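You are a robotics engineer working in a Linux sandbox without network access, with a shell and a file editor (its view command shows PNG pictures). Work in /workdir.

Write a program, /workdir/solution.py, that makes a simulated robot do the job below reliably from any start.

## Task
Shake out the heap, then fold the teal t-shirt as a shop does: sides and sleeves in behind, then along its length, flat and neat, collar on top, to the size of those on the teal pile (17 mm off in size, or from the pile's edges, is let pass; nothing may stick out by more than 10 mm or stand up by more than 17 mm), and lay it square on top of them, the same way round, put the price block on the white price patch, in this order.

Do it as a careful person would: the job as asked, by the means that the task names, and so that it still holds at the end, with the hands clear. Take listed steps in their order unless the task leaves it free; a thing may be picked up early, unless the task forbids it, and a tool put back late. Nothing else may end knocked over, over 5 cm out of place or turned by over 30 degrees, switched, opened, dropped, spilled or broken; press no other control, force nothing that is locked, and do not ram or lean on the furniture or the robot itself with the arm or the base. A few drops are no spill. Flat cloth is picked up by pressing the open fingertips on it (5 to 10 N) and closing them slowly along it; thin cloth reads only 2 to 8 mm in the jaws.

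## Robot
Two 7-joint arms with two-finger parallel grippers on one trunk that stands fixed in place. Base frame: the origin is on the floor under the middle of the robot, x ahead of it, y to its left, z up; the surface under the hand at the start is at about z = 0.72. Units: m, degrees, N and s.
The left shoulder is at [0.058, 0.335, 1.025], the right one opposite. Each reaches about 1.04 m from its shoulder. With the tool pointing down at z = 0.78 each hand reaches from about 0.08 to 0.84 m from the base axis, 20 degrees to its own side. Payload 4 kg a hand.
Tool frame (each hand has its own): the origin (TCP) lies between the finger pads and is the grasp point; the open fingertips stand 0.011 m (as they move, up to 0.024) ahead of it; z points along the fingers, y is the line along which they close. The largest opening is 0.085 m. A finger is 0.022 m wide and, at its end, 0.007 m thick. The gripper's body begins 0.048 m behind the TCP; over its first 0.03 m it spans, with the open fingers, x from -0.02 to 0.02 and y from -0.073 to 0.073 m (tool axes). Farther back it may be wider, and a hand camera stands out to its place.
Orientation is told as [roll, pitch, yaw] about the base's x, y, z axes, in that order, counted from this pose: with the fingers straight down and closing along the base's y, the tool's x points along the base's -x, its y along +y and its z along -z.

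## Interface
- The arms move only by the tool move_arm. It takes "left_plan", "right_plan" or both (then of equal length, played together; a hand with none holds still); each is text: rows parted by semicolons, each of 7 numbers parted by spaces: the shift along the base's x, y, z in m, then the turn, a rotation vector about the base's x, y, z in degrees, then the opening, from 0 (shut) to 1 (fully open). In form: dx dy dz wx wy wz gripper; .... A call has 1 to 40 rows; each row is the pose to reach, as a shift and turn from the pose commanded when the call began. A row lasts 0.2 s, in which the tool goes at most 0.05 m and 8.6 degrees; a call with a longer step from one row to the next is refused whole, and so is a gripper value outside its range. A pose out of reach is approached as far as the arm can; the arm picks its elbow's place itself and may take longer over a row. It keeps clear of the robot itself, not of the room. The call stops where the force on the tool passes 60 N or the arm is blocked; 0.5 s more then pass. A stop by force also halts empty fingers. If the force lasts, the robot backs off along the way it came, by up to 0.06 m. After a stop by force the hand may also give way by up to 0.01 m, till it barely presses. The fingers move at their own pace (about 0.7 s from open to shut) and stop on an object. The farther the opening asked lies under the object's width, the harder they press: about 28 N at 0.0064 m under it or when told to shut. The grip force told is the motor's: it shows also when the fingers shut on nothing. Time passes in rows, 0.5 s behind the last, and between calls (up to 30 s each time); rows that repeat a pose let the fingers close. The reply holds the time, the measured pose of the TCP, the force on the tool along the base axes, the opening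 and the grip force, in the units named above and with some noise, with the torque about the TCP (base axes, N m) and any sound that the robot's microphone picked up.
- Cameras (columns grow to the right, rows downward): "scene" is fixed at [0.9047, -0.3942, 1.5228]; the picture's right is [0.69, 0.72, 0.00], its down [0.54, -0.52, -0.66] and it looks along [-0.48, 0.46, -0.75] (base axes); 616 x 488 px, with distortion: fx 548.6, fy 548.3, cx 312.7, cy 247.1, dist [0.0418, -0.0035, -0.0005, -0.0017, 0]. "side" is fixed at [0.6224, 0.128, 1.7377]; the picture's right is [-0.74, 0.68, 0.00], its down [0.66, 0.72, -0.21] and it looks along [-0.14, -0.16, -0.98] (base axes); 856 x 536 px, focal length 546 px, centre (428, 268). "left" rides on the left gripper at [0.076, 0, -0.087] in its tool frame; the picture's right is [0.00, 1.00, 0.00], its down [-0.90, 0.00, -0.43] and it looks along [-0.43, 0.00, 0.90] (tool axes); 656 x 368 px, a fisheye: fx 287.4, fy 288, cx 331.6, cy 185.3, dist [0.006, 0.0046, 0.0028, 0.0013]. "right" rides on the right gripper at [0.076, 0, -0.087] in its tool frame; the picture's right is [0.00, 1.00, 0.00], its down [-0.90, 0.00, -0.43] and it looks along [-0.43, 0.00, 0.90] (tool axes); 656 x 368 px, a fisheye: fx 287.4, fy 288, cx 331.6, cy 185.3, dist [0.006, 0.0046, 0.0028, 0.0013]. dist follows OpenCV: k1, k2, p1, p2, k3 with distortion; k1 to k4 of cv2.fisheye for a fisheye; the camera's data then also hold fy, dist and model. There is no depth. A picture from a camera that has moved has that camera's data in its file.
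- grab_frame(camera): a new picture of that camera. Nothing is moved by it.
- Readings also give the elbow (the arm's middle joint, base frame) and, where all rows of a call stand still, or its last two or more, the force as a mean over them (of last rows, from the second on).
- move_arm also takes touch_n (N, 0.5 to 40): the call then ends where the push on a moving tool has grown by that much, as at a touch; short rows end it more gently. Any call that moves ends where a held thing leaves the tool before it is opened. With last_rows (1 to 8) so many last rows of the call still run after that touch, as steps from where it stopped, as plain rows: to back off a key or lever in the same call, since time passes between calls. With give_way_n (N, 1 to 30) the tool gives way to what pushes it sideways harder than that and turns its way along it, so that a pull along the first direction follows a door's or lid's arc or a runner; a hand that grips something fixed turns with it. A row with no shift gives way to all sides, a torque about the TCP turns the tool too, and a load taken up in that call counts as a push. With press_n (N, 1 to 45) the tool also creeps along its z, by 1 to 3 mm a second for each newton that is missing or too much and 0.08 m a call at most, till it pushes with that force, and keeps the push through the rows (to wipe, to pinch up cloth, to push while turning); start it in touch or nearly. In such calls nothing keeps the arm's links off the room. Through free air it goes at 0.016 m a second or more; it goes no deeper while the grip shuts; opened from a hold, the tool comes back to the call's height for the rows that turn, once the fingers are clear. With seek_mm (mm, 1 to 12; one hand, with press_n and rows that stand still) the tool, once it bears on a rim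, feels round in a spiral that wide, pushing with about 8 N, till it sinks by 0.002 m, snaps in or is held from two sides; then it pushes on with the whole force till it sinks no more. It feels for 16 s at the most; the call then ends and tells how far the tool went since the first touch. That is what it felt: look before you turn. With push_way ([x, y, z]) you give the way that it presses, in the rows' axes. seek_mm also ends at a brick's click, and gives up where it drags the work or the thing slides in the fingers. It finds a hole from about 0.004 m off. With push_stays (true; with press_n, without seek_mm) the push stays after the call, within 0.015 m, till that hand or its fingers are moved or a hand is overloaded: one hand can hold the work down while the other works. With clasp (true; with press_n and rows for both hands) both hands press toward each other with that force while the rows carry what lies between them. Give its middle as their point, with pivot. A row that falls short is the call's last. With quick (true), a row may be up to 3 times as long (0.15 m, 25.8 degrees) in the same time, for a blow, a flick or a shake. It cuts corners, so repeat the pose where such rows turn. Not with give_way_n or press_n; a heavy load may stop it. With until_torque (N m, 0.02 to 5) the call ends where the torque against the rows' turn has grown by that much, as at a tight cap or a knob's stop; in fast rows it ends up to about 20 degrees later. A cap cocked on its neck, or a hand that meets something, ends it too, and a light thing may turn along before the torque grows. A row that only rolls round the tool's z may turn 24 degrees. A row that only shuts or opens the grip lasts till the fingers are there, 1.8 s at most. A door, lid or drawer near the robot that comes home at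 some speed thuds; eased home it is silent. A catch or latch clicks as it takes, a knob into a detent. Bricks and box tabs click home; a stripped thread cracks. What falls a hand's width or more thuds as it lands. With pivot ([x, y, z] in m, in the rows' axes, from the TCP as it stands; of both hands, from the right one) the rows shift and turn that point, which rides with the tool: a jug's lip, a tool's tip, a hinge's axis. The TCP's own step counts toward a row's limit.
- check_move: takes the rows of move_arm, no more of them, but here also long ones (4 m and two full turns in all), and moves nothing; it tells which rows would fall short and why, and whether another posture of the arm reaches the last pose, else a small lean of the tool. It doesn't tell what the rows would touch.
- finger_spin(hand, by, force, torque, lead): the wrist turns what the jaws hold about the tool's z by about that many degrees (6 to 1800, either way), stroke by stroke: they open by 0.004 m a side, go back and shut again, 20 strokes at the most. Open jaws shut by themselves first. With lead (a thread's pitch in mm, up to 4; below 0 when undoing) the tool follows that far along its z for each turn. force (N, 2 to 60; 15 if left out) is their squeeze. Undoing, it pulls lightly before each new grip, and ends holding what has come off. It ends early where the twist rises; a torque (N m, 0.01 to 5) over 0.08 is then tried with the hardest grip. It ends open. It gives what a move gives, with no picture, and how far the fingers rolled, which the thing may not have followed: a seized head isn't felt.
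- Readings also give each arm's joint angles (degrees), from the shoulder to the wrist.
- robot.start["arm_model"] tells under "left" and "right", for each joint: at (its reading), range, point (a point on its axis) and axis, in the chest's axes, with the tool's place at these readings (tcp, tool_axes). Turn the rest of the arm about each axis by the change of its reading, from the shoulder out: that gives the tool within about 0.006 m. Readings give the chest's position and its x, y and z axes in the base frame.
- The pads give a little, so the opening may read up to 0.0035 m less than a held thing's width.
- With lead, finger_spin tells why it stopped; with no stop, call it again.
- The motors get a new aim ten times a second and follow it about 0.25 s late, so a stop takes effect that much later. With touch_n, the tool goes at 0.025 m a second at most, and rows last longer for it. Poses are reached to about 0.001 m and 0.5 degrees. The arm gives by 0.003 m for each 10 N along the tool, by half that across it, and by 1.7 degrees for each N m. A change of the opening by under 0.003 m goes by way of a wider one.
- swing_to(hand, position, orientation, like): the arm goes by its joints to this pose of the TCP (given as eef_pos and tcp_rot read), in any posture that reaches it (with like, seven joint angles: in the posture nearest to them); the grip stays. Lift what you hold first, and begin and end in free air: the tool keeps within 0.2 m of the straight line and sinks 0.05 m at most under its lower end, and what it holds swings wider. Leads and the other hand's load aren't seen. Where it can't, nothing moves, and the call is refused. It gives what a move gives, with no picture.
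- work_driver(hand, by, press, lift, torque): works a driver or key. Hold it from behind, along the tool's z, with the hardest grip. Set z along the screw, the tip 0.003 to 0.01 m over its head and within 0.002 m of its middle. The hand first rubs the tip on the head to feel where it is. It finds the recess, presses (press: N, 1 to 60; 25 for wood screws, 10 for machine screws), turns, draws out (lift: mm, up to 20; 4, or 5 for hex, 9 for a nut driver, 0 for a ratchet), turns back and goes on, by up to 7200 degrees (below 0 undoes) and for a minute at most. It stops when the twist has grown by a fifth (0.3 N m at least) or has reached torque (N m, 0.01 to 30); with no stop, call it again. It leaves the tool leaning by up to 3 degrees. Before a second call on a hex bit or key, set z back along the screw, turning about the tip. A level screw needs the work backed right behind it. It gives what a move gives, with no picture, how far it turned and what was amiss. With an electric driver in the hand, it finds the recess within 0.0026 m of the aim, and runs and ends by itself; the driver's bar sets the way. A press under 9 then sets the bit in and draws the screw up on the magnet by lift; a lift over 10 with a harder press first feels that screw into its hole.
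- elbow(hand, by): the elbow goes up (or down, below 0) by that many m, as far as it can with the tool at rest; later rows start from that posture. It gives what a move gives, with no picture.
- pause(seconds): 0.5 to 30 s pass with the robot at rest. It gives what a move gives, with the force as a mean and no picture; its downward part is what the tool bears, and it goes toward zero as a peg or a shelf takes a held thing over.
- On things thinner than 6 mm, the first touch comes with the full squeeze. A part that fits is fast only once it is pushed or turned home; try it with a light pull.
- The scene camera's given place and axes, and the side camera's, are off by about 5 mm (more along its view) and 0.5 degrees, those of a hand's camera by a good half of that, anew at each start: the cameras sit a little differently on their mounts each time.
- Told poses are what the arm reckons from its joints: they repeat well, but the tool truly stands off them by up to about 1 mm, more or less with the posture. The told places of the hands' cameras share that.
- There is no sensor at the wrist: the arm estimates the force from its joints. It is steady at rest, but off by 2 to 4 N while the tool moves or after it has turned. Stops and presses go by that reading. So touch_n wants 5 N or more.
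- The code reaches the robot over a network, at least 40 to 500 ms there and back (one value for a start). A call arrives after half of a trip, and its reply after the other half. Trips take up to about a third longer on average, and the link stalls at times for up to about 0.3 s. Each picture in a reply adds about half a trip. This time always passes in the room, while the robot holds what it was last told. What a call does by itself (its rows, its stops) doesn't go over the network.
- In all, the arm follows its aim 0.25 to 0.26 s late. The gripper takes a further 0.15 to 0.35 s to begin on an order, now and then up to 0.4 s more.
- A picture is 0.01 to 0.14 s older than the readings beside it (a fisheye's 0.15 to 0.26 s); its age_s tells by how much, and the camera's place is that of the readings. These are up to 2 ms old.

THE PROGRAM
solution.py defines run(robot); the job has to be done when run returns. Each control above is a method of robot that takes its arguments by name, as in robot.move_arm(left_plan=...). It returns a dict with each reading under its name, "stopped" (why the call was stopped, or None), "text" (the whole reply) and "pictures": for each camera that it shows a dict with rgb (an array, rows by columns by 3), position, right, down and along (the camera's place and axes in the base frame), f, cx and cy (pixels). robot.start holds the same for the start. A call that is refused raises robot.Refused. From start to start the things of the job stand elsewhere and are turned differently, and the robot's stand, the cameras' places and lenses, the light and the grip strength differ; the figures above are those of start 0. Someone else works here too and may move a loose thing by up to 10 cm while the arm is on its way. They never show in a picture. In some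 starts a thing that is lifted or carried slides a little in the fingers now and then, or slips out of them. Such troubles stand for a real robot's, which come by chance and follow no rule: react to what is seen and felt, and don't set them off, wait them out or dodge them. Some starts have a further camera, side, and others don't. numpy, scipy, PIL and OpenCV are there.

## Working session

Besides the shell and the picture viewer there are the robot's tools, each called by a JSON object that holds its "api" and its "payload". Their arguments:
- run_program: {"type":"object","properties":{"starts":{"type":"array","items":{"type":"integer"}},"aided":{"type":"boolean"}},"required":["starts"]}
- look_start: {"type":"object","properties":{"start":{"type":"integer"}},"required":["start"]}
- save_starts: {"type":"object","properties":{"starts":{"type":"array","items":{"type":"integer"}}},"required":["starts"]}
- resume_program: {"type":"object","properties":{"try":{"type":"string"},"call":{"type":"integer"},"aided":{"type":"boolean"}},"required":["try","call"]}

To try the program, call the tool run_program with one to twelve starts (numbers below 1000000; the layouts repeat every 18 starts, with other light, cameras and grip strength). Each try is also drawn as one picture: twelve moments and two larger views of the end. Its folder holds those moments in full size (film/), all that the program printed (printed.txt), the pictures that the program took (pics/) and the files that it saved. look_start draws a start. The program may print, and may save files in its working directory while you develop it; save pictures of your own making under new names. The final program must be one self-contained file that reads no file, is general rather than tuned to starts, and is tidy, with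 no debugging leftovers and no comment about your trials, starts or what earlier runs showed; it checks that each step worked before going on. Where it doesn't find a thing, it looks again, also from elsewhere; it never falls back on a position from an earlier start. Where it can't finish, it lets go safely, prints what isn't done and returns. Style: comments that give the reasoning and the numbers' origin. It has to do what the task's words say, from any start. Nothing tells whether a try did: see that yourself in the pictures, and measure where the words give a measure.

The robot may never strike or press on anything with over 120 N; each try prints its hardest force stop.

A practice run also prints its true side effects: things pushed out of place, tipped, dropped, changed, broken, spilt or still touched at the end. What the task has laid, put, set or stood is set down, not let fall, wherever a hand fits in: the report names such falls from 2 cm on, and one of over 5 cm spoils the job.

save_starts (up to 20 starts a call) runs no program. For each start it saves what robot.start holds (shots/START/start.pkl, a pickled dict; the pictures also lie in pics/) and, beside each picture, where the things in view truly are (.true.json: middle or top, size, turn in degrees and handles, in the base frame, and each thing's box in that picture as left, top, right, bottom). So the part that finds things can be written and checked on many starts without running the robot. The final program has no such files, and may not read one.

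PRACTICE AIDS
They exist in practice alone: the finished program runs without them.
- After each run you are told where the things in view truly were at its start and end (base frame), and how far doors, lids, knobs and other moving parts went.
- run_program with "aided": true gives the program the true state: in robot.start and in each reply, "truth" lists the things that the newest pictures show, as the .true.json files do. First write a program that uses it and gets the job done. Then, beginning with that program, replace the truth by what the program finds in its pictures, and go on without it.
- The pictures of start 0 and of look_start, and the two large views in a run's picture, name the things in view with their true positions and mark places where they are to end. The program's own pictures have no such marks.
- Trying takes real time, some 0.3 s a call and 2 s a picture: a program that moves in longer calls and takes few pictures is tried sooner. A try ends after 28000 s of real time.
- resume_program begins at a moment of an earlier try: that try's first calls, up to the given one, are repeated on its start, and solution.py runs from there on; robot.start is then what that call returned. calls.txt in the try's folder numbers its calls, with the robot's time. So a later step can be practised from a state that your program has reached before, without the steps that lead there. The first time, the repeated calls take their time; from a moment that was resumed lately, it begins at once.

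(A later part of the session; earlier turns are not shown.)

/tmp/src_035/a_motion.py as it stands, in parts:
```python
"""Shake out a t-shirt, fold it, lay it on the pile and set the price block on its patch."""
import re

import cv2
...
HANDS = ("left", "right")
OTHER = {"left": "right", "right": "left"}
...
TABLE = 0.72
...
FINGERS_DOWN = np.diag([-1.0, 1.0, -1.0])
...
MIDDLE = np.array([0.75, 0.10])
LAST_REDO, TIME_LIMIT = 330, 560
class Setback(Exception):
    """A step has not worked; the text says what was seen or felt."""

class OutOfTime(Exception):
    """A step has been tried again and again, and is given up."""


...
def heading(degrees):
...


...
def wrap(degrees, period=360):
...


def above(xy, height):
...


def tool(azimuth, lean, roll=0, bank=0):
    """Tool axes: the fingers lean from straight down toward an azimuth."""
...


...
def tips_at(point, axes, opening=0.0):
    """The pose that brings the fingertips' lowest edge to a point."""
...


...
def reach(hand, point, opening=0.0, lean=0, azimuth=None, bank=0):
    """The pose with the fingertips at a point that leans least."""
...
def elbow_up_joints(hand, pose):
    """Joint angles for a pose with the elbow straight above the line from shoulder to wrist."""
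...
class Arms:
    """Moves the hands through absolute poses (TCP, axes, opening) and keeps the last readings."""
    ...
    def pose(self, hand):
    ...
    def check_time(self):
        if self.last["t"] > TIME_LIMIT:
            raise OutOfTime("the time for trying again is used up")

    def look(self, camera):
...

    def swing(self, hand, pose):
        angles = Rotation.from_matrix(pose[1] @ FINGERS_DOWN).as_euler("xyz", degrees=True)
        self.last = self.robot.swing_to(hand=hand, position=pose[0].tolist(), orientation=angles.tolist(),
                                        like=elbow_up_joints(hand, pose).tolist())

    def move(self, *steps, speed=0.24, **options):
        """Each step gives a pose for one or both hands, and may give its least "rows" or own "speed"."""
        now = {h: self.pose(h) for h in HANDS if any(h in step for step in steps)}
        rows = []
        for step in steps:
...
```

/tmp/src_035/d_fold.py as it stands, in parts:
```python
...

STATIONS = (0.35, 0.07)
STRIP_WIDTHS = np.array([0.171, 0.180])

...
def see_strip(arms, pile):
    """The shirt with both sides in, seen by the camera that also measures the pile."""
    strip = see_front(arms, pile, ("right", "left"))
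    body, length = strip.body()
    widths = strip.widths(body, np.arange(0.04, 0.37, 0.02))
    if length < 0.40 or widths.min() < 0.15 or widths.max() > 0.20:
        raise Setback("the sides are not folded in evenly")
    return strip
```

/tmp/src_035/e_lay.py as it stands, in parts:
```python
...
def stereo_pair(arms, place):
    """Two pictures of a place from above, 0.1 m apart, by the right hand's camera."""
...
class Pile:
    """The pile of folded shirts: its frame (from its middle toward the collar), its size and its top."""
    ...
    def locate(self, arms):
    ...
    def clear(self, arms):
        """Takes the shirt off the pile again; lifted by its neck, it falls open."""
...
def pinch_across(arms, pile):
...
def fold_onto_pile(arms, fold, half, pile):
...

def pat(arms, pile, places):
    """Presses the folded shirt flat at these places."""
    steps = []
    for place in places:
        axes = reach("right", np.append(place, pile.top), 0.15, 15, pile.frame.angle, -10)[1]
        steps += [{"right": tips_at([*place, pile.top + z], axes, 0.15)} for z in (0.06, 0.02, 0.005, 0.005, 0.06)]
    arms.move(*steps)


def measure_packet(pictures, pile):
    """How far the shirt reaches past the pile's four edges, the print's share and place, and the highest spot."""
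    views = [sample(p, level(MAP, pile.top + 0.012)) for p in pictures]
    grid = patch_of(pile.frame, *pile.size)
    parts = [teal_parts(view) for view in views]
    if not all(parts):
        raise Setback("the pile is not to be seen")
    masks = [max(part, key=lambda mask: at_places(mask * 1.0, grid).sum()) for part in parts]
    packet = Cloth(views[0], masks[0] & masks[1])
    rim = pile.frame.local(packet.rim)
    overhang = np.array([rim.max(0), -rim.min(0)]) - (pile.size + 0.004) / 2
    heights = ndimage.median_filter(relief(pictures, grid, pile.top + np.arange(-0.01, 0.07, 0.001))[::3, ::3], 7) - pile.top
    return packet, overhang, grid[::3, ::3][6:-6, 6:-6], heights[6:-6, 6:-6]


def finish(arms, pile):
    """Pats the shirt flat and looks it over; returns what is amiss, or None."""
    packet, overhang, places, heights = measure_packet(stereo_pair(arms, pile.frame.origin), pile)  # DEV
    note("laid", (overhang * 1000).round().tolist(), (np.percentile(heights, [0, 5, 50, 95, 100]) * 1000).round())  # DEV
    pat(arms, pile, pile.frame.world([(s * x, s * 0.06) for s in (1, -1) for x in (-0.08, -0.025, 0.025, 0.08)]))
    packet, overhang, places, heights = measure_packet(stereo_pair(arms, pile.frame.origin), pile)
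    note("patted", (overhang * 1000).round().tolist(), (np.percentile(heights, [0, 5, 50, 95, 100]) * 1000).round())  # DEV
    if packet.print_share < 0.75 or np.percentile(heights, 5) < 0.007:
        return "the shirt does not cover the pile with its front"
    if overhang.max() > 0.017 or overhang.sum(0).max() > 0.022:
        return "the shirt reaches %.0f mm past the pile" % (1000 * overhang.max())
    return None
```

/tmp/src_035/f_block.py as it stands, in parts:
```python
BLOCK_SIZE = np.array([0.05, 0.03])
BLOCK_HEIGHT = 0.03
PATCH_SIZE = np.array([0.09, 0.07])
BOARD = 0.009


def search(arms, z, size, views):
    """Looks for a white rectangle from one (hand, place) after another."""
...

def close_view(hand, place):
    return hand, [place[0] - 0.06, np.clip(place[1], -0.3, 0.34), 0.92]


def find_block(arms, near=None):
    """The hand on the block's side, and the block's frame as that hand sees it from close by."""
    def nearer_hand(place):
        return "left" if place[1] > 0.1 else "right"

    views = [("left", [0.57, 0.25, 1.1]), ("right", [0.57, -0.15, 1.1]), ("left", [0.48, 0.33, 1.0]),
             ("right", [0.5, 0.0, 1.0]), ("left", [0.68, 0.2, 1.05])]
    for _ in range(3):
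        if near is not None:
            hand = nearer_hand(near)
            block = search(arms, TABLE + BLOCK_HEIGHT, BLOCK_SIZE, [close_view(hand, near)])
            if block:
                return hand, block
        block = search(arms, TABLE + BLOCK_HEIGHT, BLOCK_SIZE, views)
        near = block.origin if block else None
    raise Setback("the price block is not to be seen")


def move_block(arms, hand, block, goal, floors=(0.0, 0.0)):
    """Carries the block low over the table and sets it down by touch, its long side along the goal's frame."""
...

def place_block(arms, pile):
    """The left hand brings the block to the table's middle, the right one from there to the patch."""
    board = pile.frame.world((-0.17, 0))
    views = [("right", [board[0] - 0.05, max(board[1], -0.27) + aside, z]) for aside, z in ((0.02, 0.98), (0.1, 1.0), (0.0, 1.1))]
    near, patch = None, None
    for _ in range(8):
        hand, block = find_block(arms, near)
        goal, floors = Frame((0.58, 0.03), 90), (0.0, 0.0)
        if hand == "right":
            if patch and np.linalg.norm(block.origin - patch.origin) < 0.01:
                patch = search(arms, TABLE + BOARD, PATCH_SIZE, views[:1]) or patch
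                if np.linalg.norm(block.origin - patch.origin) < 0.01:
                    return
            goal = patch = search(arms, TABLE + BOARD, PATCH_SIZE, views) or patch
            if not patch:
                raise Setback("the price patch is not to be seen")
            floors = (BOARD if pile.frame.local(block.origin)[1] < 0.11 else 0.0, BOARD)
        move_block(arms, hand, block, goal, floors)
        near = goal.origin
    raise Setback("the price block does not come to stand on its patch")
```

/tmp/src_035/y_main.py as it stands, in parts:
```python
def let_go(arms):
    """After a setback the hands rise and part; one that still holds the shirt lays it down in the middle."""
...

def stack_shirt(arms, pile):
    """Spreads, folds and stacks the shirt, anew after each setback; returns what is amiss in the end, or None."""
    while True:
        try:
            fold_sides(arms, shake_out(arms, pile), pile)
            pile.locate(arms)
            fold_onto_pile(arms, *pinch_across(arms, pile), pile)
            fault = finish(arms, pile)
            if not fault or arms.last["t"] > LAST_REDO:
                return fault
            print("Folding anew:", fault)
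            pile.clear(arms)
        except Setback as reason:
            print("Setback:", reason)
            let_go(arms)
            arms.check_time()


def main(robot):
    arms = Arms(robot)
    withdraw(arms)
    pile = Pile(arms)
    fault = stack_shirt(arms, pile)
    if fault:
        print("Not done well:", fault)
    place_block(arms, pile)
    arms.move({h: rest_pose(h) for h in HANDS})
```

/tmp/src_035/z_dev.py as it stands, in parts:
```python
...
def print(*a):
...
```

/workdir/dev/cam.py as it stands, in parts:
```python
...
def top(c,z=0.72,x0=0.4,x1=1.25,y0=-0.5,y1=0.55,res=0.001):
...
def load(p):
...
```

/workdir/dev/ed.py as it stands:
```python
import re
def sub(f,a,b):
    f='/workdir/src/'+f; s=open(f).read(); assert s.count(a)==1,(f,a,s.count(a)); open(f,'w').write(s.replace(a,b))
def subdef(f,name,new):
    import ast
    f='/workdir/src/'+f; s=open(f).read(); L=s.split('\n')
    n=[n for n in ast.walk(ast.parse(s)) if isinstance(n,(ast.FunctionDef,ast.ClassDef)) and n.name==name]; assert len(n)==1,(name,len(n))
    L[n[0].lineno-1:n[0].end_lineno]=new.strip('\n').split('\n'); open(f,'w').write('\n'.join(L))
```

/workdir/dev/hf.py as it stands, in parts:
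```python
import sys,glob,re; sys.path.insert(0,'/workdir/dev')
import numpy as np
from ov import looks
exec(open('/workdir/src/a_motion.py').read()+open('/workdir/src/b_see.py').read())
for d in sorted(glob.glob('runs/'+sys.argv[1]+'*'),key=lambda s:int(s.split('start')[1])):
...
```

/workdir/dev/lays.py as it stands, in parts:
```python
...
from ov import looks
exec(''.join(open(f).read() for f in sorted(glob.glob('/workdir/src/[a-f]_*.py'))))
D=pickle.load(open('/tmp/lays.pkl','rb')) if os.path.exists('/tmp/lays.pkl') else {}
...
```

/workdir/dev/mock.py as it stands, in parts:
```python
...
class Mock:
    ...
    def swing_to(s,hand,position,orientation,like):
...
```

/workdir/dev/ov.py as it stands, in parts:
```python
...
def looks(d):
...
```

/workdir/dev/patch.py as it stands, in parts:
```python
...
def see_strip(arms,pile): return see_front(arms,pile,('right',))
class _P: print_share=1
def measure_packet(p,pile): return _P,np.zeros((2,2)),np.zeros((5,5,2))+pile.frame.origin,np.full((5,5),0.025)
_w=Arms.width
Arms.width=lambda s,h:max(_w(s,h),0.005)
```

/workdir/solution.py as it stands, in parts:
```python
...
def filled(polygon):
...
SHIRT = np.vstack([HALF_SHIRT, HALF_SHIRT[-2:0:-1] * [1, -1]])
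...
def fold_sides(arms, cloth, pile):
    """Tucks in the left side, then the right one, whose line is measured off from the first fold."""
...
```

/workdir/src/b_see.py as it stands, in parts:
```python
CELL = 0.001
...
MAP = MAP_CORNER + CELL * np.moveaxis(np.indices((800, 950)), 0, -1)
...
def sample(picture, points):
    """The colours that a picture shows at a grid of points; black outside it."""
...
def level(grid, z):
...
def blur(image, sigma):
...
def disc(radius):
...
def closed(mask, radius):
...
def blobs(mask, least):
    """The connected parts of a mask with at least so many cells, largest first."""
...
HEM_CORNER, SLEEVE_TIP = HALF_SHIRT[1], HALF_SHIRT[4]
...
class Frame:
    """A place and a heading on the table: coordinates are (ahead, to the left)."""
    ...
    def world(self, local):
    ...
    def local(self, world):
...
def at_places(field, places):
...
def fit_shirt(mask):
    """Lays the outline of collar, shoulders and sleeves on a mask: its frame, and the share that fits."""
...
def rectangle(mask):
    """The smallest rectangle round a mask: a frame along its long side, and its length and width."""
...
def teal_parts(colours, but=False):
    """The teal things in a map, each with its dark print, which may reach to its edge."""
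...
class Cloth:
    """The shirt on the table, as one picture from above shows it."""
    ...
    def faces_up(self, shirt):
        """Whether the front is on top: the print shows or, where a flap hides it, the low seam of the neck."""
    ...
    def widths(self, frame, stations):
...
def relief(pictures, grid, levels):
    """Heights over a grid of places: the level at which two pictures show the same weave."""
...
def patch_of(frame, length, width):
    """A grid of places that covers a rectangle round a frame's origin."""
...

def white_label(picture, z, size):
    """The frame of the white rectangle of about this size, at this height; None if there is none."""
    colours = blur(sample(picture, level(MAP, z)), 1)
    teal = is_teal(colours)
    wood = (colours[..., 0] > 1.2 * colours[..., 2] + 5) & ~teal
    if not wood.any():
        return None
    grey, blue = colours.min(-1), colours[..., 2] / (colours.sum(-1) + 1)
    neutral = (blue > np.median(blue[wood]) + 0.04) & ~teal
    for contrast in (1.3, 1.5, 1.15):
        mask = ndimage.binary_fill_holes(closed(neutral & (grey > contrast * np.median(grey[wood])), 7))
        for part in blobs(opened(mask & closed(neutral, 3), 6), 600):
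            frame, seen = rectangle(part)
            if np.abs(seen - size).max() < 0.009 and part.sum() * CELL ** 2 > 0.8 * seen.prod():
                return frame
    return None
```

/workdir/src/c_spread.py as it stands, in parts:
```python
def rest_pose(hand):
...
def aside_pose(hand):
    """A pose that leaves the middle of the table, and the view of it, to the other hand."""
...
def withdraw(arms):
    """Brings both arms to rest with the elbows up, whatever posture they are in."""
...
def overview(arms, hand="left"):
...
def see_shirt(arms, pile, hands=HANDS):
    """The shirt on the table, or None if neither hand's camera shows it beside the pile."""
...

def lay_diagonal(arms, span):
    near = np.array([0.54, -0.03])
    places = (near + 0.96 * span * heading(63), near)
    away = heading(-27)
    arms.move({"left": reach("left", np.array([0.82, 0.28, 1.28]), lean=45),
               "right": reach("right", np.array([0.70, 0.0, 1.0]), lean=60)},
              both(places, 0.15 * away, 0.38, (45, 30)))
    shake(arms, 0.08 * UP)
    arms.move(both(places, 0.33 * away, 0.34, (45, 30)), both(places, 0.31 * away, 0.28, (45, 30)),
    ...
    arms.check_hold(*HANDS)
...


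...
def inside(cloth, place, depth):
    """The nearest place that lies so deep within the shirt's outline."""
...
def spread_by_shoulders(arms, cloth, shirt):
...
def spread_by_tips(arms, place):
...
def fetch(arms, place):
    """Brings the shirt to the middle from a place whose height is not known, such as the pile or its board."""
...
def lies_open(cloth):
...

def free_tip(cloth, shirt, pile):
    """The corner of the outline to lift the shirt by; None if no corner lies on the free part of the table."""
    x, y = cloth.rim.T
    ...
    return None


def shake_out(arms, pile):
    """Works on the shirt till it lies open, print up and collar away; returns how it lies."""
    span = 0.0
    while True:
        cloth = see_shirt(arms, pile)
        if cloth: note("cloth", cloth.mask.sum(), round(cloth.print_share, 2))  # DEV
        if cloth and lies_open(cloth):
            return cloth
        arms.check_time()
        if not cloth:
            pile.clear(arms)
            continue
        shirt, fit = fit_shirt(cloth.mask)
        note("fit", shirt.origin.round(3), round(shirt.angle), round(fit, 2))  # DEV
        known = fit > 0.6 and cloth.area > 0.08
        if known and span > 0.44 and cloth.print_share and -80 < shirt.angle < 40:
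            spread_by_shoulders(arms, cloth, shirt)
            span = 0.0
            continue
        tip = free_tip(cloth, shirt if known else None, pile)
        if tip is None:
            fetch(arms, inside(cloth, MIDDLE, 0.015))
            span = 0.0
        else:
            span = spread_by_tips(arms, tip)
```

View /workdir/pics/m.png

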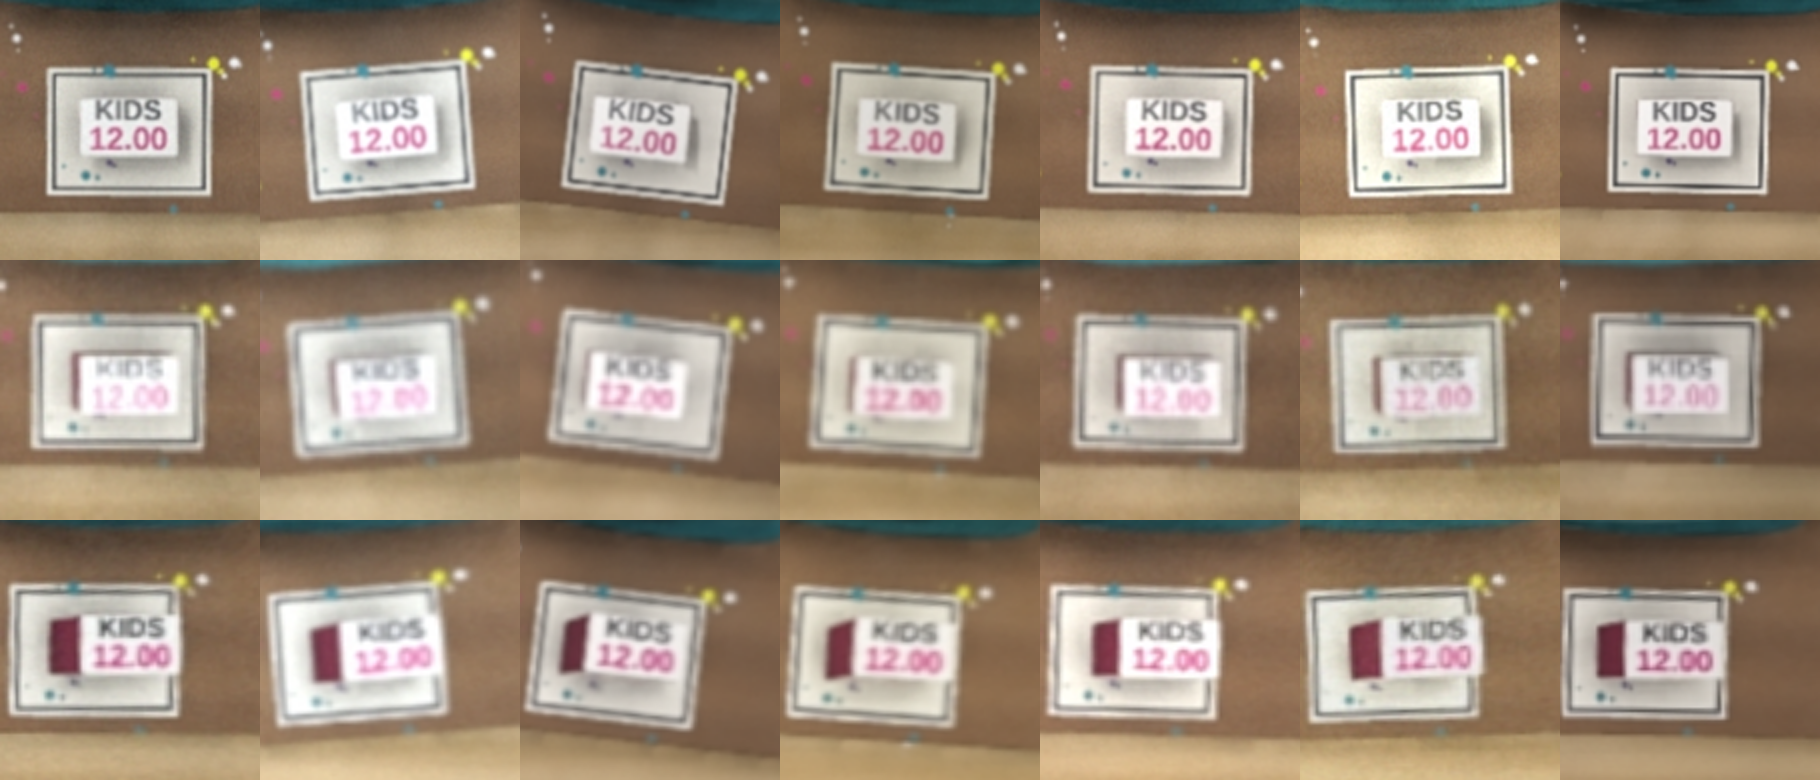

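```bash
cd /workdir/dev && cat >> ../src/b_see.py <<'EOF'
def price_label(picture, z):
    """The block's frame by its crimson line of figures, which shows on white ground too; None if there is none."""
    red, green, blue = np.moveaxis(blur(sample(picture, level(MAP, z)), 0.7), -1, 0)
    for part in blobs(closed((red - green > 0.09 * (red + green) + 3) & (blue > green), 4), 150):
        line, size = rectangle(part)
        if np.abs(size - (0.038, 0.010)).max() < 0.005:
            beside = [at_places(green, line.world(np.linspace((-0.015, y), (0.015, y), 30))).std() for y in (0.014, -0.014)]
            return Frame(line.world((0, 0.006 * np.sign(beside[0] - beside[1]))), line.angle)
    return None


def block_in(picture):
    return white_label(picture, TABLE + BLOCK_HEIGHT, BLOCK_SIZE) or price_label(picture, TABLE + BLOCK_HEIGHT)


def patch_in(picture):
    return white_label(picture, TABLE + BOARD, PATCH_SIZE)


EOF
python3 - <<'EOF'
from ed import *
sub('f_block.py','''BLOCK_SIZE = np.array([0.05, 0.03])
BLOCK_HEIGHT = 0.03
PATCH_SIZE = np.array([0.09, 0.07])
BOARD = 0.009


''','')
sub('b_see.py','''def white_label(''','''BLOCK_SIZE = np.array([0.05, 0.03])
BLOCK_HEIGHT = 0.03
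PATCH_SIZE = np.array([0.09, 0.07])
BOARD = 0.009


def white_label(''')
EOF
cd .. && cat > /tmp/t6.py <<'EOF'
import sys,glob,re; sys.path.insert(0,'/workdir/dev')
from cam import load
from ov import looks
exec(''.join(open(f).read() for f in sorted(glob.glob('/workdir/src/[a-f]_*.py'))))
f=lambda fr:None if fr is None else ((fr.origin*1000).round().astype(int).tolist(),round(fr.angle))
for d in sorted(glob.glob('runs/035*'),key=lambda s:int(s.split('start')[1])):
    L=[(l,p) for l,p in looks(d) if 'place_block' in l][:8]
    for l,p in L:
        pic=load(p); print(p[5:],f(white_label(pic,0.75,BLOCK_SIZE)),f(price_label(pic,0.75)),'patch',f(patch_in(pic)))
EOF
python3 /tmp/t6.py
```

```text
035_start0/pics/145_left.png ([559, 339], 75) ([559, 339], 76) patch ([567, -247], -90)
035_start0/pics/149_left.png ([560, 339], 75) ([560, 339], 76) patch None
035_start0/pics/159_right.png ([580, 29], -90) None patch ([568, -251], -90)
035_start0/pics/162_right.png ([579, 29], -90) None patch ([568, -249], -90)
035_start0/pics/172_right.png None ([570, -250], -90) patch ([567, -249], -90)
035_start0/pics/175_left.png None None patch None
035_start0/pics/179_right.png None None patch ([568, -249], 89)
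035_start0/pics/182_left.png None None patch None
035_start2/pics/218_left.png ([574, 372], 73) ([574, 372], 72) patch ([585, -236], -85)
035_start2/pics/221_left.png ([574, 372], 72) ([574, 372], 72) patch ([584, -235], -86)
035_start2/pics/231_right.png ([582, 31], -90) None patch ([583, -240], -86)
035_start2/pics/234_right.png ([583, 34], -90) ([583, 32], -90) patch ([583, -236], -85)
035_start2/pics/244_right.png None None patch ([583, -235], -86)
035_start2/pics/247_left.png None ([572, -248], -82) patch None
035_start2/pics/250_right.png None None patch ([583, -234], -86)
035_start2/pics/253_left.png None None patch None
035_start6/pics/329_left.png ([575, 395], -76) None patch ([589, -211], 84)
035_start6/pics/332_left.png ([574, 395], -75) ([574, 396], -74) patch ([588, -208], 83)
035_start6/pics/342_right.png ([581, 36], -90) None patch ([588, -209], 83)
035_start6/pics/345_right.png ([581, 37], -90) None patch ([589, -209], 83)
035_start6/pics/354_right.png None ([589, -205], 84) patch ([588, -210], 84)
035_start6/pics/357_left.png None ([590, -215], 83) patch ([588, -213], 83)
035_start6/pics/360_right.png None None patch ([590, -208], 84)
035_start6/pics/363_left.png None ([578, -216], 86) patch None
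035_start7/pics/145_left.png ([580, 358], -62) ([580, 358], -60) patch ([571, -225], 85)
035_start7/pics/148_left.png ([578, 357], -62) ([579, 357], -62) patch ([570, -229], 84)
035_start7/pics/156_right.png ([657, 315], -66) None patch ([569, -225], 85)
035_start7/pics/159_right.png ([656, 314], -65) None patch ([569, -224], 85)
035_start7/pics/167_right.png ([657, 315], -64) None patch ([569, -224], 85)
035_start7/pics/170_right.png ([657, 315], -65) None patch ([569, -224], 85)
035_start7/pics/178_right.png ([657, 314], -64) None patch ([568, -224], 85)
035_start7/pics/181_right.png ([657, 314], -64) None patch ([569, -224], 85)
035_start8/pics/266_left.png ([540, 357], 85) ([540, 357], 88) patch ([600, -222], 86)
035_start8/pics/269_left.png ([538, 357], 84) ([539, 357], 86) patch ([598, -220], 87)
035_start8/pics/279_right.png ([582, 28], -90) None patch ([599, -227], 86)
035_start8/pics/282_right.png ([581, 28], -90) None patch ([599, -227], 87)
035_start8/pics/289_right.png ([537, -58], -90) None patch ([599, -228], 86)
035_start8/pics/292_right.png ([536, -58], 88) ([536, -58], -90) patch ([599, -227], 86)
035_start8/pics/302_right.png None ([599, -226], 87) patch ([599, -228], 86)
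035_start8/pics/305_left.png None None patch None
035_start9/pics/260_left.png ([534, 380], 88) ([534, 380], 85) patch ([571, -225], -90)
035_start9/pics/263_left.png ([536, 376], 86) ([536, 376], 86) patch ([571, -228], -90)
035_start9/pics/273_right.png ([578, 25], 88) None patch ([567, -227], -90)
035_start9/pics/276_right.png ([578, 23], -90) None patch ([567, -229], 89)
035_start9/pics/283_right.png ([559, -73], -90) None patch ([567, -229], 89)
035_start9/pics/286_right.png ([559, -73], -90) ([559, -73], -90) patch ([567, -228], 89)
035_start9/pics/296_right.png None ([569, -230], -90) patch ([567, -229], 89)
035_start9/pics/299_left.png None None patch None
035_start13/pics/147_left.png ([543, 353], -67) ([544, 353], -66) patch ([582, -247], -90)
035_start13/pics/151_left.png ([541, 353], -68) ([542, 353], -66) patch None
035_start13/pics/161_right.png ([583, 27], -90) None patch ([586, -254], -88)
035_start13/pics/164_right.png ([584, 25], -90) None patch ([586, -253], -88)
035_start13/pics/174_right.png None ([587, -254], -86) patch ([585, -253], -88)
035_start13/pics/177_left.png None ([569, -260], -87) patch None
035_start13/pics/180_right.png None None patch ([586, -252], -90)
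035_start13/pics/184_left.png None None patch None
035_start17/pics/183_left.png ([562, 350], -88) ([562, 350], -90) patch ([572, -237], -90)
035_start17/pics/186_left.png ([561, 351], -88) ([561, 351], -90) patch ([571, -234], -90)
035_start17/pics/196_right.png ([577, 31], -90) None patch ([567, -231], 89)
035_start17/pics/199_right.png ([579, 26], -90) None patch ([568, -237], -90)
035_start17/pics/209_right.png None ([570, -235], -90) patch ([568, -237], 89)
035_start17/pics/212_left.png None ([560, -245], -90) patch None
035_start17/pics/215_right.png None None patch ([569, -234], 89)
035_start17/pics/219_left.png None ([561, -250], -88) patch None
```

```bash
cd /workdir/dev && python3 - <<'EOF'
from ed import *
subdef('b_see.py','price_label','''
def price_label(picture, z):
    """The block's frame by its crimson line of figures, which shows on white ground too; None if there is none."""
    red, green, blue = np.moveaxis(blur(sample(picture, level(MAP, z)), 0.7), -1, 0)
    bright = red > 0.65 * cv2.dilate(red, disc(8))
    for contrast in (0.09, 0.05, 0.14):
        for part in blobs(closed((red - green > contrast * (red + green) + 3) & (blue > green + 3) & bright, 5), 150):
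            line, size = rectangle(part)
            if np.abs(size - (0.038, 0.010)).max() < 0.005:
                rows = [line.world(np.linspace((-0.015, y), (0.015, y), 30)) for y in (0.014, -0.014)]
                side = np.sign(at_places(green, rows[0]).std() - at_places(green, rows[1]).std())
                return Frame(line.world((0, 0.006 * side)), line.angle)
    return None
''')
EOF
cd .. && python3 /tmp/t6.py | cut -c1-80 | paste - - | column -t -s$'\t'
```

```text
bash: column: command not found
```

```bash
cd /workdir && python3 /tmp/t6.py | sed 's/ patch.*//; s/035_start//; s/pics.//; s/.png//' | paste - - 
```

```text
0/145_left ([559, 339], 75) ([559, 339], 76)	0/149_left ([560, 339], 75) ([560, 339], 76)
0/159_right ([580, 29], -90) None	0/162_right ([579, 29], -90) ([580, 29], -90)
0/172_right None ([570, -250], -90)	0/175_left None None
0/179_right None None	0/182_left None ([558, -262], -90)
2/218_left ([574, 372], 73) ([574, 372], 72)	2/221_left ([574, 372], 72) ([574, 372], 72)
2/231_right ([582, 31], -90) None	2/234_right ([583, 34], -90) ([583, 34], -90)
2/244_right None ([584, -236], -86)	2/247_left None None
2/250_right None ([583, -238], -84)	2/253_left None None
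6/329_left ([575, 395], -76) ([575, 395], -75)	6/332_left ([574, 395], -75) ([574, 396], -74)
6/342_right ([581, 36], -90) None	6/345_right ([581, 37], -90) ([581, 36], -88)
6/354_right None ([589, -205], 84)	6/357_left None None
6/360_right None ([591, -205], 87)	6/363_left None ([578, -216], 86)
7/145_left ([580, 358], -62) ([580, 358], -60)	7/148_left ([578, 357], -62) ([579, 357], -62)
7/156_right ([657, 315], -66) ([659, 315], -65)	7/159_right ([656, 314], -65) None
7/167_right ([657, 315], -64) ([660, 312], -67)	7/170_right ([657, 315], -65) None
7/178_right ([657, 314], -64) ([659, 313], -66)	7/181_right ([657, 314], -64) None
8/266_left ([540, 357], 85) ([540, 357], 88)	8/269_left ([538, 357], 84) ([539, 357], 86)
8/279_right ([582, 28], -90) None	8/282_right ([581, 28], -90) ([581, 28], -87)
8/289_right ([537, -58], -90) ([536, -60], -90)	8/292_right ([536, -58], 88) ([536, -58], -90)
8/302_right None ([599, -226], 87)	8/305_left None None
9/260_left ([534, 380], 88) ([534, 380], 85)	9/263_left ([536, 376], 86) ([536, 376], 86)
9/273_right ([578, 25], 88) None	9/276_right ([578, 23], -90) ([578, 22], -90)
9/283_right ([559, -73], -90) ([559, -74], -90)	9/286_right ([559, -73], -90) ([559, -73], -90)
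9/296_right None ([569, -230], -90)	9/299_left None None
13/147_left ([543, 353], -67) ([544, 353], -66)	13/151_left ([541, 353], -68) ([542, 353], -66)
13/161_right ([583, 27], -90) None	13/164_right ([584, 25], -90) None
13/174_right None ([587, -254], -86)	13/177_left None ([569, -260], -87)
13/180_right None ([587, -258], -87)	13/184_left None None
17/183_left ([562, 350], -88) ([562, 350], -90)	17/186_left ([561, 351], -88) ([561, 351], -90)
17/196_right ([577, 31], -90) None	17/199_right ([579, 26], -90) ([579, 25], -90)
17/209_right None ([570, -235], -90)	17/212_left None None
17/215_right None ([570, -235], -90)	17/219_left None ([561, -250], -88)
```

```bash
cd /workdir/dev && python3 - <<'EOF'
from ed import *
subdef('f_block.py','search','''
def search(arms, finder, views):
    """Looks for a thing from one (hand, place) after another."""
    for hand, place in views:
        arms.move({hand: tips_at(place, tool(0, 20), 1.0), OTHER[hand]: aside_pose(OTHER[hand])})
        frame = finder(arms.look(hand))
        if frame:
            note("label", finder.__name__, frame.origin.round(3), round(frame.angle))  # DEV
            return frame
    return None
''')
sub('f_block.py','''def close_view(hand, place):
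    return hand, [place[0] - 0.06, np.clip(place[1], -0.3, 0.34), 0.92]


''','')
subdef('f_block.py','find_block','''
def find_block(arms, near=None):
    """The hand on the block's side, and the block's frame as that hand sees it from right above."""
    views = [("left", [0.57, 0.25, 1.1]), ("right", [0.57, -0.15, 1.1]), ("left", [0.48, 0.33, 1.0]),
             ("right", [0.5, 0.0, 1.0]), ("right", [0.52, -0.22, 0.95]), ("left", [0.68, 0.2, 1.05])]
    for _ in range(6):
        if near is None:
            block = search(arms, block_in, views)
        else:
            hand = "left" if near[1] > 0.1 else "right"
            block = search(arms, block_in, [(hand, [near[0] - 0.06, np.clip(near[1], -0.3, 0.34), 0.92])])
            if block and np.linalg.norm(block.origin - near) < 0.03:
                return hand, block
        near = block.origin if block else None
    raise Setback("the price block is not to be seen")
''')
subdef('f_block.py','place_block','''
def place_block(arms, pile):
    """The left hand brings the block to the table's middle, the right one from there to the patch."""
    board = pile.frame.world((-0.17, 0))
    views = [("right", [board[0] - 0.05, max(board[1], -0.27) + aside, z]) for aside, z in ((0.02, 0.98), (0.1, 1.0), (0.0, 1.1))]
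    near, patch = None, None
    for _ in range(8):
        hand, block = find_block(arms, near)
        goal, floors = Frame((0.58, 0.03), 90), (0.0, 0.0)
        if hand == "right":
            goal = patch = search(arms, patch_in, views) or patch
            if not patch:
                raise Setback("the price patch is not to be seen")
            if np.linalg.norm(block.origin - patch.origin) < 0.01 and abs(wrap(block.angle - patch.angle, 180)) < 15:
                return
            floors = (BOARD if pile.frame.local(block.origin)[1] < 0.11 else 0.0, BOARD)
        move_block(arms, hand, block, goal, floors)
        near = goal.origin
    raise Setback("the price block does not come to stand on its patch")
''')
sub('c_spread.py','''def lay_diagonal(arms, span):
    near = np.array([0.54, -0.03])
    places = (near + 0.96 * span * heading(63), near)
''','''def diagonal(span):
    near = np.array([0.54, -0.03])
    return np.array([near + 0.96 * span * heading(63), near])


def lay_diagonal(arms, span):
    places = diagonal(span)
''')
subdef('c_spread.py','free_tip','''
def free_tip(cloth, pile, wishes, tried):
    """The corner of the outline to lift the shirt by; None if no corner lies on the free part of the table."""
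    def near(place, distance):
        return np.linalg.norm(cloth.rim - place, axis=1) < distance

    x, y = cloth.rim.T
    free = (x > 0.505) & (x < 1.0) & (y < 0.43) & (pile.frame.local(cloth.rim)[:, 1] > pile.size[1] / 2 + 0.055)
    cover = at_places(blur(cloth.mask, 25), cloth.rim)
    choices = [(near(wish, distance), limit) for wish in wishes for distance, limit in ((0.04, 0.37), (0.1, 0.3))]
    choices += [(~np.any([near(place, 0.08) for place in tried], 0), 0.35), (free, 0.45)]
    for stretch, limit in choices:
        best = np.where(stretch & free, cover, 1).argmin()
        if (stretch & free)[best] and cover[best] < limit:
            note("corner", cloth.rim[best], round(cover[best], 2), limit)  # DEV
            return inside(cloth, cloth.rim[best], 0.008)
    return None
''')
subdef('c_spread.py','shake_out','''
def shake_out(arms, pile):
    """Works on the shirt till it lies open, print up and collar away; returns how it lies."""
    span = 0.0
    while True:
        cloth = see_shirt(arms, pile)
        if cloth: note("cloth", cloth.mask.sum(), round(cloth.print_share, 2))  # DEV
        if cloth and lies_open(cloth):
            return cloth
        arms.check_time()
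        if not cloth:
            pile.clear(arms)
            continue
        shirt, fit = fit_shirt(cloth.mask)
        known = fit > 0.74 and cloth.area > 0.06
        front = known and cloth.faces_up(shirt)
        note("fit", shirt.origin.round(3), round(shirt.angle), round(fit, 2), front)  # DEV
        if front and span > 0.44 and -90 < shirt.angle < 40:
            spread_by_shoulders(arms, cloth, shirt)
            span = 0.0
            continue
        wishes = shirt.world(np.array([SLEEVE_TIP, HEM_CORNER]) * (1, 1 if front else -1)) if known else []
        tip = free_tip(cloth, pile, wishes, diagonal(span) if span else [])
        if tip is None:
            fetch(arms, inside(cloth, MIDDLE, 0.015))
            span = 0.0
        else:
            span = spread_by_tips(arms, tip)
''')
sub('d_fold.py','''STATIONS = (0.35, 0.07)
STRIP_WIDTHS = np.array([0.171, 0.180])''','''STATIONS = (0.35, 0.045)
STRIP_WIDTHS = np.array([0.163, 0.178])''')
sub('d_fold.py','widths.min() < 0.15 or widths.max() > 0.20','widths.min() < 0.145 or widths.max() > 0.195')
subdef('e_lay.py','pat','''
def pat(arms, pile, places):
    """Presses the folded shirt flat at these places of the pile's frame."""
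    steps = []
    for place in map(pile.frame.world, places):
        axes = reach("right", np.append(place, pile.top), 0.15, 15, pile.frame.angle, -10)[1]
        steps += [{"right": tips_at([*place, pile.top + z], axes, 0.15)} for z in (0.06, 0.02, 0.005, 0.005, 0.06)]
    arms.move(*steps)


def nudge(arms, pile, flares):
    """Pushes the folded shirt's sides back over the pile's edges, at each (place along the pile, side)."""
    steps = []
    for ahead, side in flares:
        def at(out, z):
            return np.append(pile.frame.world((ahead, side * (pile.size[1] / 2 + out))), pile.top + z)

        axes = reach("right", at(0.04, 0), 0.0, 15, pile.frame.angle, 8 if side > 0 else -32)[1]
        path = ((0.035, 0.07, 1), (0.035, 0.006, 2), (0.035, 0.006, 1), (0, 0.006, 4), (0, 0.006, 2), (0.03, 0.006, 2), (0.03, 0.07, 1))
        steps += [{"right": tips_at(at(out, z), axes), "rows": rows} for out, z, rows in path]
    arms.move(*steps)
''')
subdef('e_lay.py','measure_packet','''
class Packet:
    """The folded shirt on the pile, as a pair of pictures shows it; all places are in the pile's frame."""

    def __init__(self, pictures, pile):
        views = [sample(p, level(MAP, pile.top + 0.012)) for p in pictures]
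        grid = patch_of(pile.frame, *pile.size)
        parts = [teal_parts(view) for view in views]
        if not all(parts):
            raise Setback("the pile is not to be seen")
        masks = [max(part, key=lambda mask: at_places(mask * 1.0, grid).sum()) for part in parts]
        self.cloth = Cloth(views[0], masks[0] & masks[1])
        self.rim, self.half = pile.frame.local(self.cloth.rim), pile.size / 2 + 0.002
        self.overhang = np.array([self.rim.max(0), -self.rim.min(0)]) - self.half
        heights = ndimage.median_filter(relief(pictures, grid, pile.top + np.arange(-0.01, 0.07, 0.001))[::3, ::3], 7)
        inner = at_places(ndimage.distance_transform_edt(self.cloth.mask) * CELL, grid[::3, ::3]) > 0.02
        self.places, self.heights = pile.frame.local(grid[::3, ::3][inner]), heights[inner] - pile.top
        self.covers = self.cloth.print_share > 0.75 and inner.mean() > 0.4 and np.percentile(self.heights, 3) > 0.007
        note("packet", (self.overhang * 1000).round().tolist(), (np.percentile(self.heights, [0, 3, 50, 97, 100]) * 1000).round(), round(self.cloth.print_share, 2), self.flares(), np.round(self.humps(), 3).tolist())  # DEV

    def flares(self):
        """Where a side reaches more than 7 mm past the pile, as (place along the pile, side)."""
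        found = []
        for side in (1, -1):
            out = side * self.rim[:, 1] - self.half[1]
            if out.max() > 0.007:
                found += [(ahead, side) for ahead in (-0.08, -0.03, 0.02, 0.07)
                          if np.any(out[np.abs(self.rim[:, 0] - ahead) < 0.025] > 0.004)]
        return found

    def humps(self):
        """Places, 35 mm apart at least, that stand more than 8 mm over the usual level of the top."""
        found = []
        for i in np.argsort(-self.heights)[:np.sum(self.heights > np.median(self.heights) + 0.008)]:
            if all(np.linalg.norm(self.places[i] - place) > 0.035 for place in found):
                found.append(self.places[i])
        return found

    def fault(self):
        if not self.covers:
            return "the shirt does not cover the pile with its front"
        if self.overhang.max() > 0.010 or self.overhang.sum(0).max() > 0.017:
            return "the shirt reaches %.0f mm past the pile" % (1000 * self.overhang.max())
        if np.ptp(np.percentile(self.heights, (50, 97))) > 0.015:
            return "a part of the shirt stands up"
        return None
''')
subdef('e_lay.py','finish','''
def finish(arms, pile):
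    """Squares the shirt up and pats it flat, looking it over each time; returns what is still amiss, or None."""
    packet = Packet(stereo_pair(arms, pile.frame.origin), pile)
    places = [(s * x, s * 0.055) for s in (1, -1) for x in (-0.08, -0.025, 0.025, 0.075)] + [(-0.02, 0), (0.04, 0)]
    for _ in range(4):
        if not packet.covers or not (places or packet.flares()):
            break
        nudge(arms, pile, packet.flares())
        pat(arms, pile, places)
        packet = Packet(stereo_pair(arms, pile.frame.origin), pile)
        places = packet.humps()
    return packet.fault()
''')
EOF
cd .. && cat > /tmp/t7.py <<'EOF'
import sys,glob,re; sys.path.insert(0,'/workdir/dev')
from cam import load
from ov import looks
exec(''.join(open(f).read() for f in sorted(glob.glob('/workdir/src/[a-f]_*.py'))))
note=print
for d in sorted(glob.glob('runs/'+sys.argv[1]+'*'),key=lambda s:int(s.split('start')[1])):
    log=open(d+'/log.txt').read()
    P=[p for l,p in looks(d) if 'finish' in l or 'meas' in l]
    if not P: continue
    m=re.findall(r'pile \[ *([-\d.]+) +([-\d.]+) *\] ([-\d.]+) \[([\d.]+) +([\d.]+)',log)[-1]; pile=Pile.__new__(Pile); pile.frame=Frame((float(m[0]),float(m[1])),float(m[2])); pile.size=np.array(m[3:],float); pile.top=float(re.search(r'^top (\S+)',log,re.M)[1])
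    print(d)
    for i in range(0,len(P),2): print('    ',Packet([load(p) for p in P[i:i+2]],pile).fault())
EOF
python3 /tmp/t7.py 035
```

```text
runs/035_start0
packet [[-3.0, 1.0], [3.0, 4.0]] [ 3. 21. 35. 45. 69.] 1.05 [] [[0.078, -0.053], [-0.018, 0.016], [0.015, 0.001], [0.006, 0.043]]
     None
packet [[-0.0, 3.0], [1.0, 4.0]] [13. 19. 31. 43. 69.] 1.02 [] [[0.087, -0.044], [-0.009, 0.013], [0.027, 0.007], [-0.042, 0.001], [-0.012, 0.049]]
     None
runs/035_start2
packet [[6.0, 14.0], [3.0, 7.0]] [22. 24. 32. 37. 38.] 0.99 [(-0.03, 1), (0.02, 1), (0.07, 1), (0.02, -1), (0.07, -1)] []
     the shirt reaches 14 mm past the pile
packet [[9.0, 12.0], [2.0, 9.0]] [13. 21. 28. 34. 35.] 0.98 [(-0.03, 1), (0.02, 1), (0.07, 1), (0.02, -1), (0.07, -1)] []
     the shirt reaches 12 mm past the pile
runs/035_start3
packet [[-10.0, -1.0], [-2.0, 21.0]] [22. 23. 32. 40. 41.] 1.04 [(-0.03, -1), (0.02, -1), (0.07, -1)] [[0.042, 0.031], [0.009, 0.067]]
     the shirt reaches 21 mm past the pile
packet [[-7.0, 4.0], [-4.0, 18.0]] [19. 21. 27. 37. 38.] 0.98 [(-0.03, -1), (0.02, -1), (0.07, -1)] [[0.036, 0.025], [0.067, 0.004]]
     the shirt reaches 18 mm past the pile
runs/035_start6
packet [[0.0, 15.0], [3.0, 1.0]] [23. 23. 29. 37. 39.] 0.98 [(0.02, 1), (0.07, 1)] [[-0.069, 0.067], [0.046, 0.019], [-0.03, 0.067]]
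     the shirt reaches 15 mm past the pile
packet [[0.0, 16.0], [1.0, 0.0]] [21. 22. 27. 34. 36.] 0.97 [(0.02, 1), (0.07, 1)] [[0.052, 0.019]]
     the shirt reaches 16 mm past the pile
runs/035_start7
packet [[-3.0, 3.0], [5.0, 4.0]] [21. 23. 31. 40. 40.] 1.04 [] [[0.021, -0.07], [0.018, -0.034]]
     None
packet [[0.0, 6.0], [4.0, 4.0]] [14. 19. 27. 33. 34.] 1.02 [] []
     None
runs/035_start8
packet [[-9.0, 0.0], [2.0, 16.0]] [23. 26. 33. 44. 45.] 0.99 [(-0.03, -1), (0.02, -1), (0.07, -1)] [[0.031, 0.049], [0.046, 0.016], [0.001, 0.07]]
     the shirt reaches 16 mm past the pile
packet [[-6.0, 3.0], [1.0, 14.0]] [21. 22. 29. 36. 37.] 0.97 [(-0.03, -1), (0.02, -1), (0.07, -1)] [[0.037, 0.04]]
     the shirt reaches 14 mm past the pile
runs/035_start9
packet [[4.0, 10.0], [4.0, -2.0]] [17. 19. 26. 37. 69.] 0.91 [(0.07, 1)] [[0.077, 0.005], [0.044, 0.071], [0.041, 0.005], [-0.031, 0.068], [0.08, 0.08], [-0.067, 0.065], [0.005, 0.071]]
     None
packet [[-0.0, 13.0], [2.0, 0.0]] [13. 17. 22. 29. 69.] 0.93 [(0.02, 1), (0.07, 1)] [[0.083, 0.008]]
     the shirt reaches 13 mm past the pile
runs/035_start13
packet [[2.0, -3.0], [-4.0, -7.0]] [23. 24. 35. 41. 42.] 1.04 [] []
     None
packet [[4.0, 4.0], [-6.0, -6.0]] [15. 24. 28. 33. 59.] 1.02 [] [[0.096, -0.038]]
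     None
runs/035_start17
packet [[3.0, 19.0], [4.0, -2.0]] [ 7. 12. 17. 22. 61.] 0.95 [(-0.03, 1), (0.02, 1), (0.07, 1)] [[0.078, 0.005]]
     the shirt reaches 19 mm past the pile
packet [[4.0, 18.0], [3.0, -1.0]] [ 8. 13. 16. 20. 43.] 0.96 [(-0.03, 1), (0.02, 1), (0.07, 1)] [[0.078, 0.014]]
     the shirt reaches 18 mm past the pile
```

```bash
cd /workdir/dev && python3 - <<'EOF'
from ed import *
sub('e_lay.py','''        inner = at_places(ndimage.distance_transform_edt(self.cloth.mask) * CELL, grid[::3, ::3]) > 0.02
        self.places, self.heights = pile.frame.local(grid[::3, ::3][inner]), heights[inner] - pile.top
''','''        places = pile.frame.local(grid[::3, ::3])
        inner = np.all(np.abs(places) < self.half - 0.025, -1) & (places[..., 0] < 0.065)
        self.places, self.heights = places[inner], heights[inner] - pile.top
''')
sub('e_lay.py',' and inner.mean() > 0.4','')
sub('c_spread.py','''        if not cloth:
            pile.clear(arms)
''','''        if not cloth:
            if np.percentile(Packet(stereo_pair(arms, pile.frame.origin), pile).heights, 70) < 0.01:
                raise Setback("the shirt is not to be seen")
            pile.clear(arms)
''')
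subdef('a_motion.py','swing','''
    def swing(self, hand, pose):
        angles = Rotation.from_matrix(pose[1] @ FINGERS_DOWN).as_euler("xyz", degrees=True)
        try:
            self.last = self.robot.swing_to(hand=hand, position=pose[0].tolist(), orientation=angles.tolist(),
                                            like=elbow_up_joints(hand, pose).tolist())
        except self.robot.Refused:
            self.move({hand: (*pose[:2], self.opening[hand])})
''')
subdef('a_motion.py','OutOfTime','''
class GiveUp(Exception):
    """A step has been tried again and again, and is given up."""
''')
sub('a_motion.py','raise OutOfTime','raise GiveUp')
subdef('y_main.py','stack_shirt','''
def persist(arms, step, tries):
    """Runs a step, and anew after each setback, with the hands made free first."""
    for attempt in range(tries):
        try:
            if attempt:
                let_go(arms)
            return step()
        except (Setback, arms.robot.Refused) as reason:
            print("Setback:", reason)
    raise GiveUp("%d tries have failed" % tries)


def stack_shirt(arms, pile):
    """Spreads, folds and stacks the shirt, anew while it turns out badly and time is left."""
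    while True:
        fold_sides(arms, shake_out(arms, pile), pile)
        pile.locate(arms)
        fold_onto_pile(arms, *pinch_across(arms, pile), pile)
        fault = finish(arms, pile)
        if not fault:
            return
        if arms.last["t"] > LAST_REDO:
            print("Not done well:", fault)
            return
        print("Folding anew:", fault)
        pile.clear(arms)
''')
subdef('y_main.py','main','''
def main(robot):
    arms = Arms(robot)
    undone = "the shirt is not folded onto the pile, and the price block is not on its patch"
    try:
        persist(arms, lambda: withdraw(arms), 3)
        pile = persist(arms, lambda: Pile(arms), 3)
        persist(arms, lambda: stack_shirt(arms, pile), 20)
        undone = "the price block is not on its patch"
        persist(arms, lambda: place_block(arms, pile), 3)
        undone = "the hands are not back at rest"
        persist(arms, lambda: arms.move({h: rest_pose(h) for h in HANDS}), 3)
    except GiveUp as reason:
        print("Not done: %s (%s)" % (undone, reason))
        with contextlib.suppress(Setback, robot.Refused):
            let_go(arms)
''')
sub('a_motion.py','import re\n','import contextlib\nimport re\n')
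s=open('patch.py').read()
s=s.replace('''class _P: print_share=1
def measure_packet(p,pile): return _P,np.zeros((2,2)),np.zeros((5,5,2))+pile.frame.origin,np.full((5,5),0.025)
''','''class Packet:
    n=0; covers=True
    def __init__(s,*a): Packet.n+=1
    def flares(s): return [(a,sd) for sd in (1,-1) for a in (-0.08,-0.03,0.02,0.07)] if Packet.n==1 else []
    def humps(s): return [(0.06,-0.07),(-0.09,-0.07),(0.06,0.07)] if Packet.n==2 else []
    def fault(s): return None
''')
open('patch.py','w').write(s)
open('/tmp/p3.py','w').write(s+'''
_fin=finish
def finish(arms,pile):
    _fin(arms,pile)
    for ang,o in ((-58,(0.58,0.33)),(-66,(0.637,0.346)),(-77,(0.646,0.351)),(-84,(0.67,0.352)),(-89,(0.637,0.371)),(3,(0.453,0.126)),(15,(0.511,0.098)),(23,(0.51,0.071)),(38,(0.52,0.0))):
        builtins.print('-- shoulders',ang); overview(arms); sh=Frame(o,ang)
        class C: mask=filled(sh.world(SHIRT))
        spread_by_shoulders(arms,C,sh)
''')
EOF
cd .. && cat src/[a-z]_*.py > solution.py && python3 dev/mock.py 3 /tmp/p3.py; PILE=0.781,-0.258,-5 python3 dev/mock.py 3 /workdir/dev/patch.py | grep "nudge\|pat"
```

```text
call 94 ['pinch_across:888', 'pinch:537'] rows 16 {'arms': 0.036} {'left': [-5, 64, -15, 61, -15, 55, -85], 'right': [22, 72, -15, 40, -3, 55, 70]}
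call 95 ['stack_shirt:1107', 'fold_onto_pile:898'] rows 16 {'arms': 0.022} {'left': [-14, 49, -32, 67, -11, 15, -67], 'right': [33, 58, 10, 39, 2, 27, 68]}
call 96 ['stack_shirt:1107', 'fold_onto_pile:905'] rows 12 {'arms': 0.03, 'post': 0.024} {'left': [17, 64, -35, 53, -7, -4, -66], 'right': [-32, 50, -45, 89, 12, -12, 109]}
call 97 ['stack_shirt:1107', 'fold_onto_pile:907'] rows 13 {'post': 0.025} {'left': [19, 67, -35, 89, -7, -26, -82], 'right': [-33, 53, -34, 120, 8, -26, 109]}
call 108 ['finish:990', 'nudge:932'] rows 40 {'post': 0.015} {'right': [20, 74, 31, 38, 4, 61, -9]}
call 109 ['finish:990', 'nudge:932'] rows 8 {'post': 0.021} {'right': [18, 69, 31, 36, 4, 66, -5]}
-- shoulders -58
Setback: a place is out of the left arm's reachTraceback (most recent call last):
  File "/workdir/dev/mock.py", line 56, in <module>
    g.get('main',g['run'])(m); builtins.print('mock ok, t',m.t,'calls',m.n,*[t for i,t in enumerate(m.trace) if not i or t.split(':')[1]!=m.trace[i-1].split(':')[1]])
    ~~~~~~~~~~~~~~~~~~~~~~^^^
  File "solution.py", line 1124, in main
    persist(arms, lambda: stack_shirt(arms, pile), 20)
    ~~~~~~~^^^^^^^^^^^^^^^^^^^^^^^^^^^^^^^^^^^^^^^^^^^
  File "solution.py", line 1096, in persist
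    return step()
  File "solution.py", line 1124, in <lambda>
    persist(arms, lambda: stack_shirt(arms, pile), 20)
                          ~~~~~~~~~~~^^^^^^^^^^^^
  File "solution.py", line 1105, in stack_shirt
    fold_sides(arms, shake_out(arms, pile), pile)
                     ~~~~~~~~~^^^^^^^^^^^^
  File "solution.py", line 716, in shake_out
    cloth = see_shirt(arms, pile)
  File "<string>", line 7, in see_shirt
StopIteration
Traceback (most recent call last):
  File "/workdir/dev/mock.py", line 56, in <module>
    g.get('main',g['run'])(m); builtins.print('mock ok, t',m.t,'calls',m.n,*[t for i,t in enumerate(m.trace) if not i or t.split(':')[1]!=m.trace[i-1].split(':')[1]])
    ~~~~~~~~~~~~~~~~~~~~~~^^^
  File "solution.py", line 1124, in main
    persist(arms, lambda: stack_shirt(arms, pile), 20)
    ~~~~~~~^^^^^^^^^^^^^^^^^^^^^^^^^^^^^^^^^^^^^^^^^^^
  File "solution.py", line 1096, in persist
    return step()
  File "solution.py", line 1124, in <lambda>
    persist(arms, lambda: stack_shirt(arms, pile), 20)
                          ~~~~~~~~~~~^^^^^^^^^^^^
  File "solution.py", line 1105, in stack_shirt
    fold_sides(arms, shake_out(arms, pile), pile)
                     ~~~~~~~~~^^^^^^^^^^^^
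  File "solution.py", line 716, in shake_out
    cloth = see_shirt(arms, pile)
  File "<string>", line 7, in see_shirt
StopIteration
```

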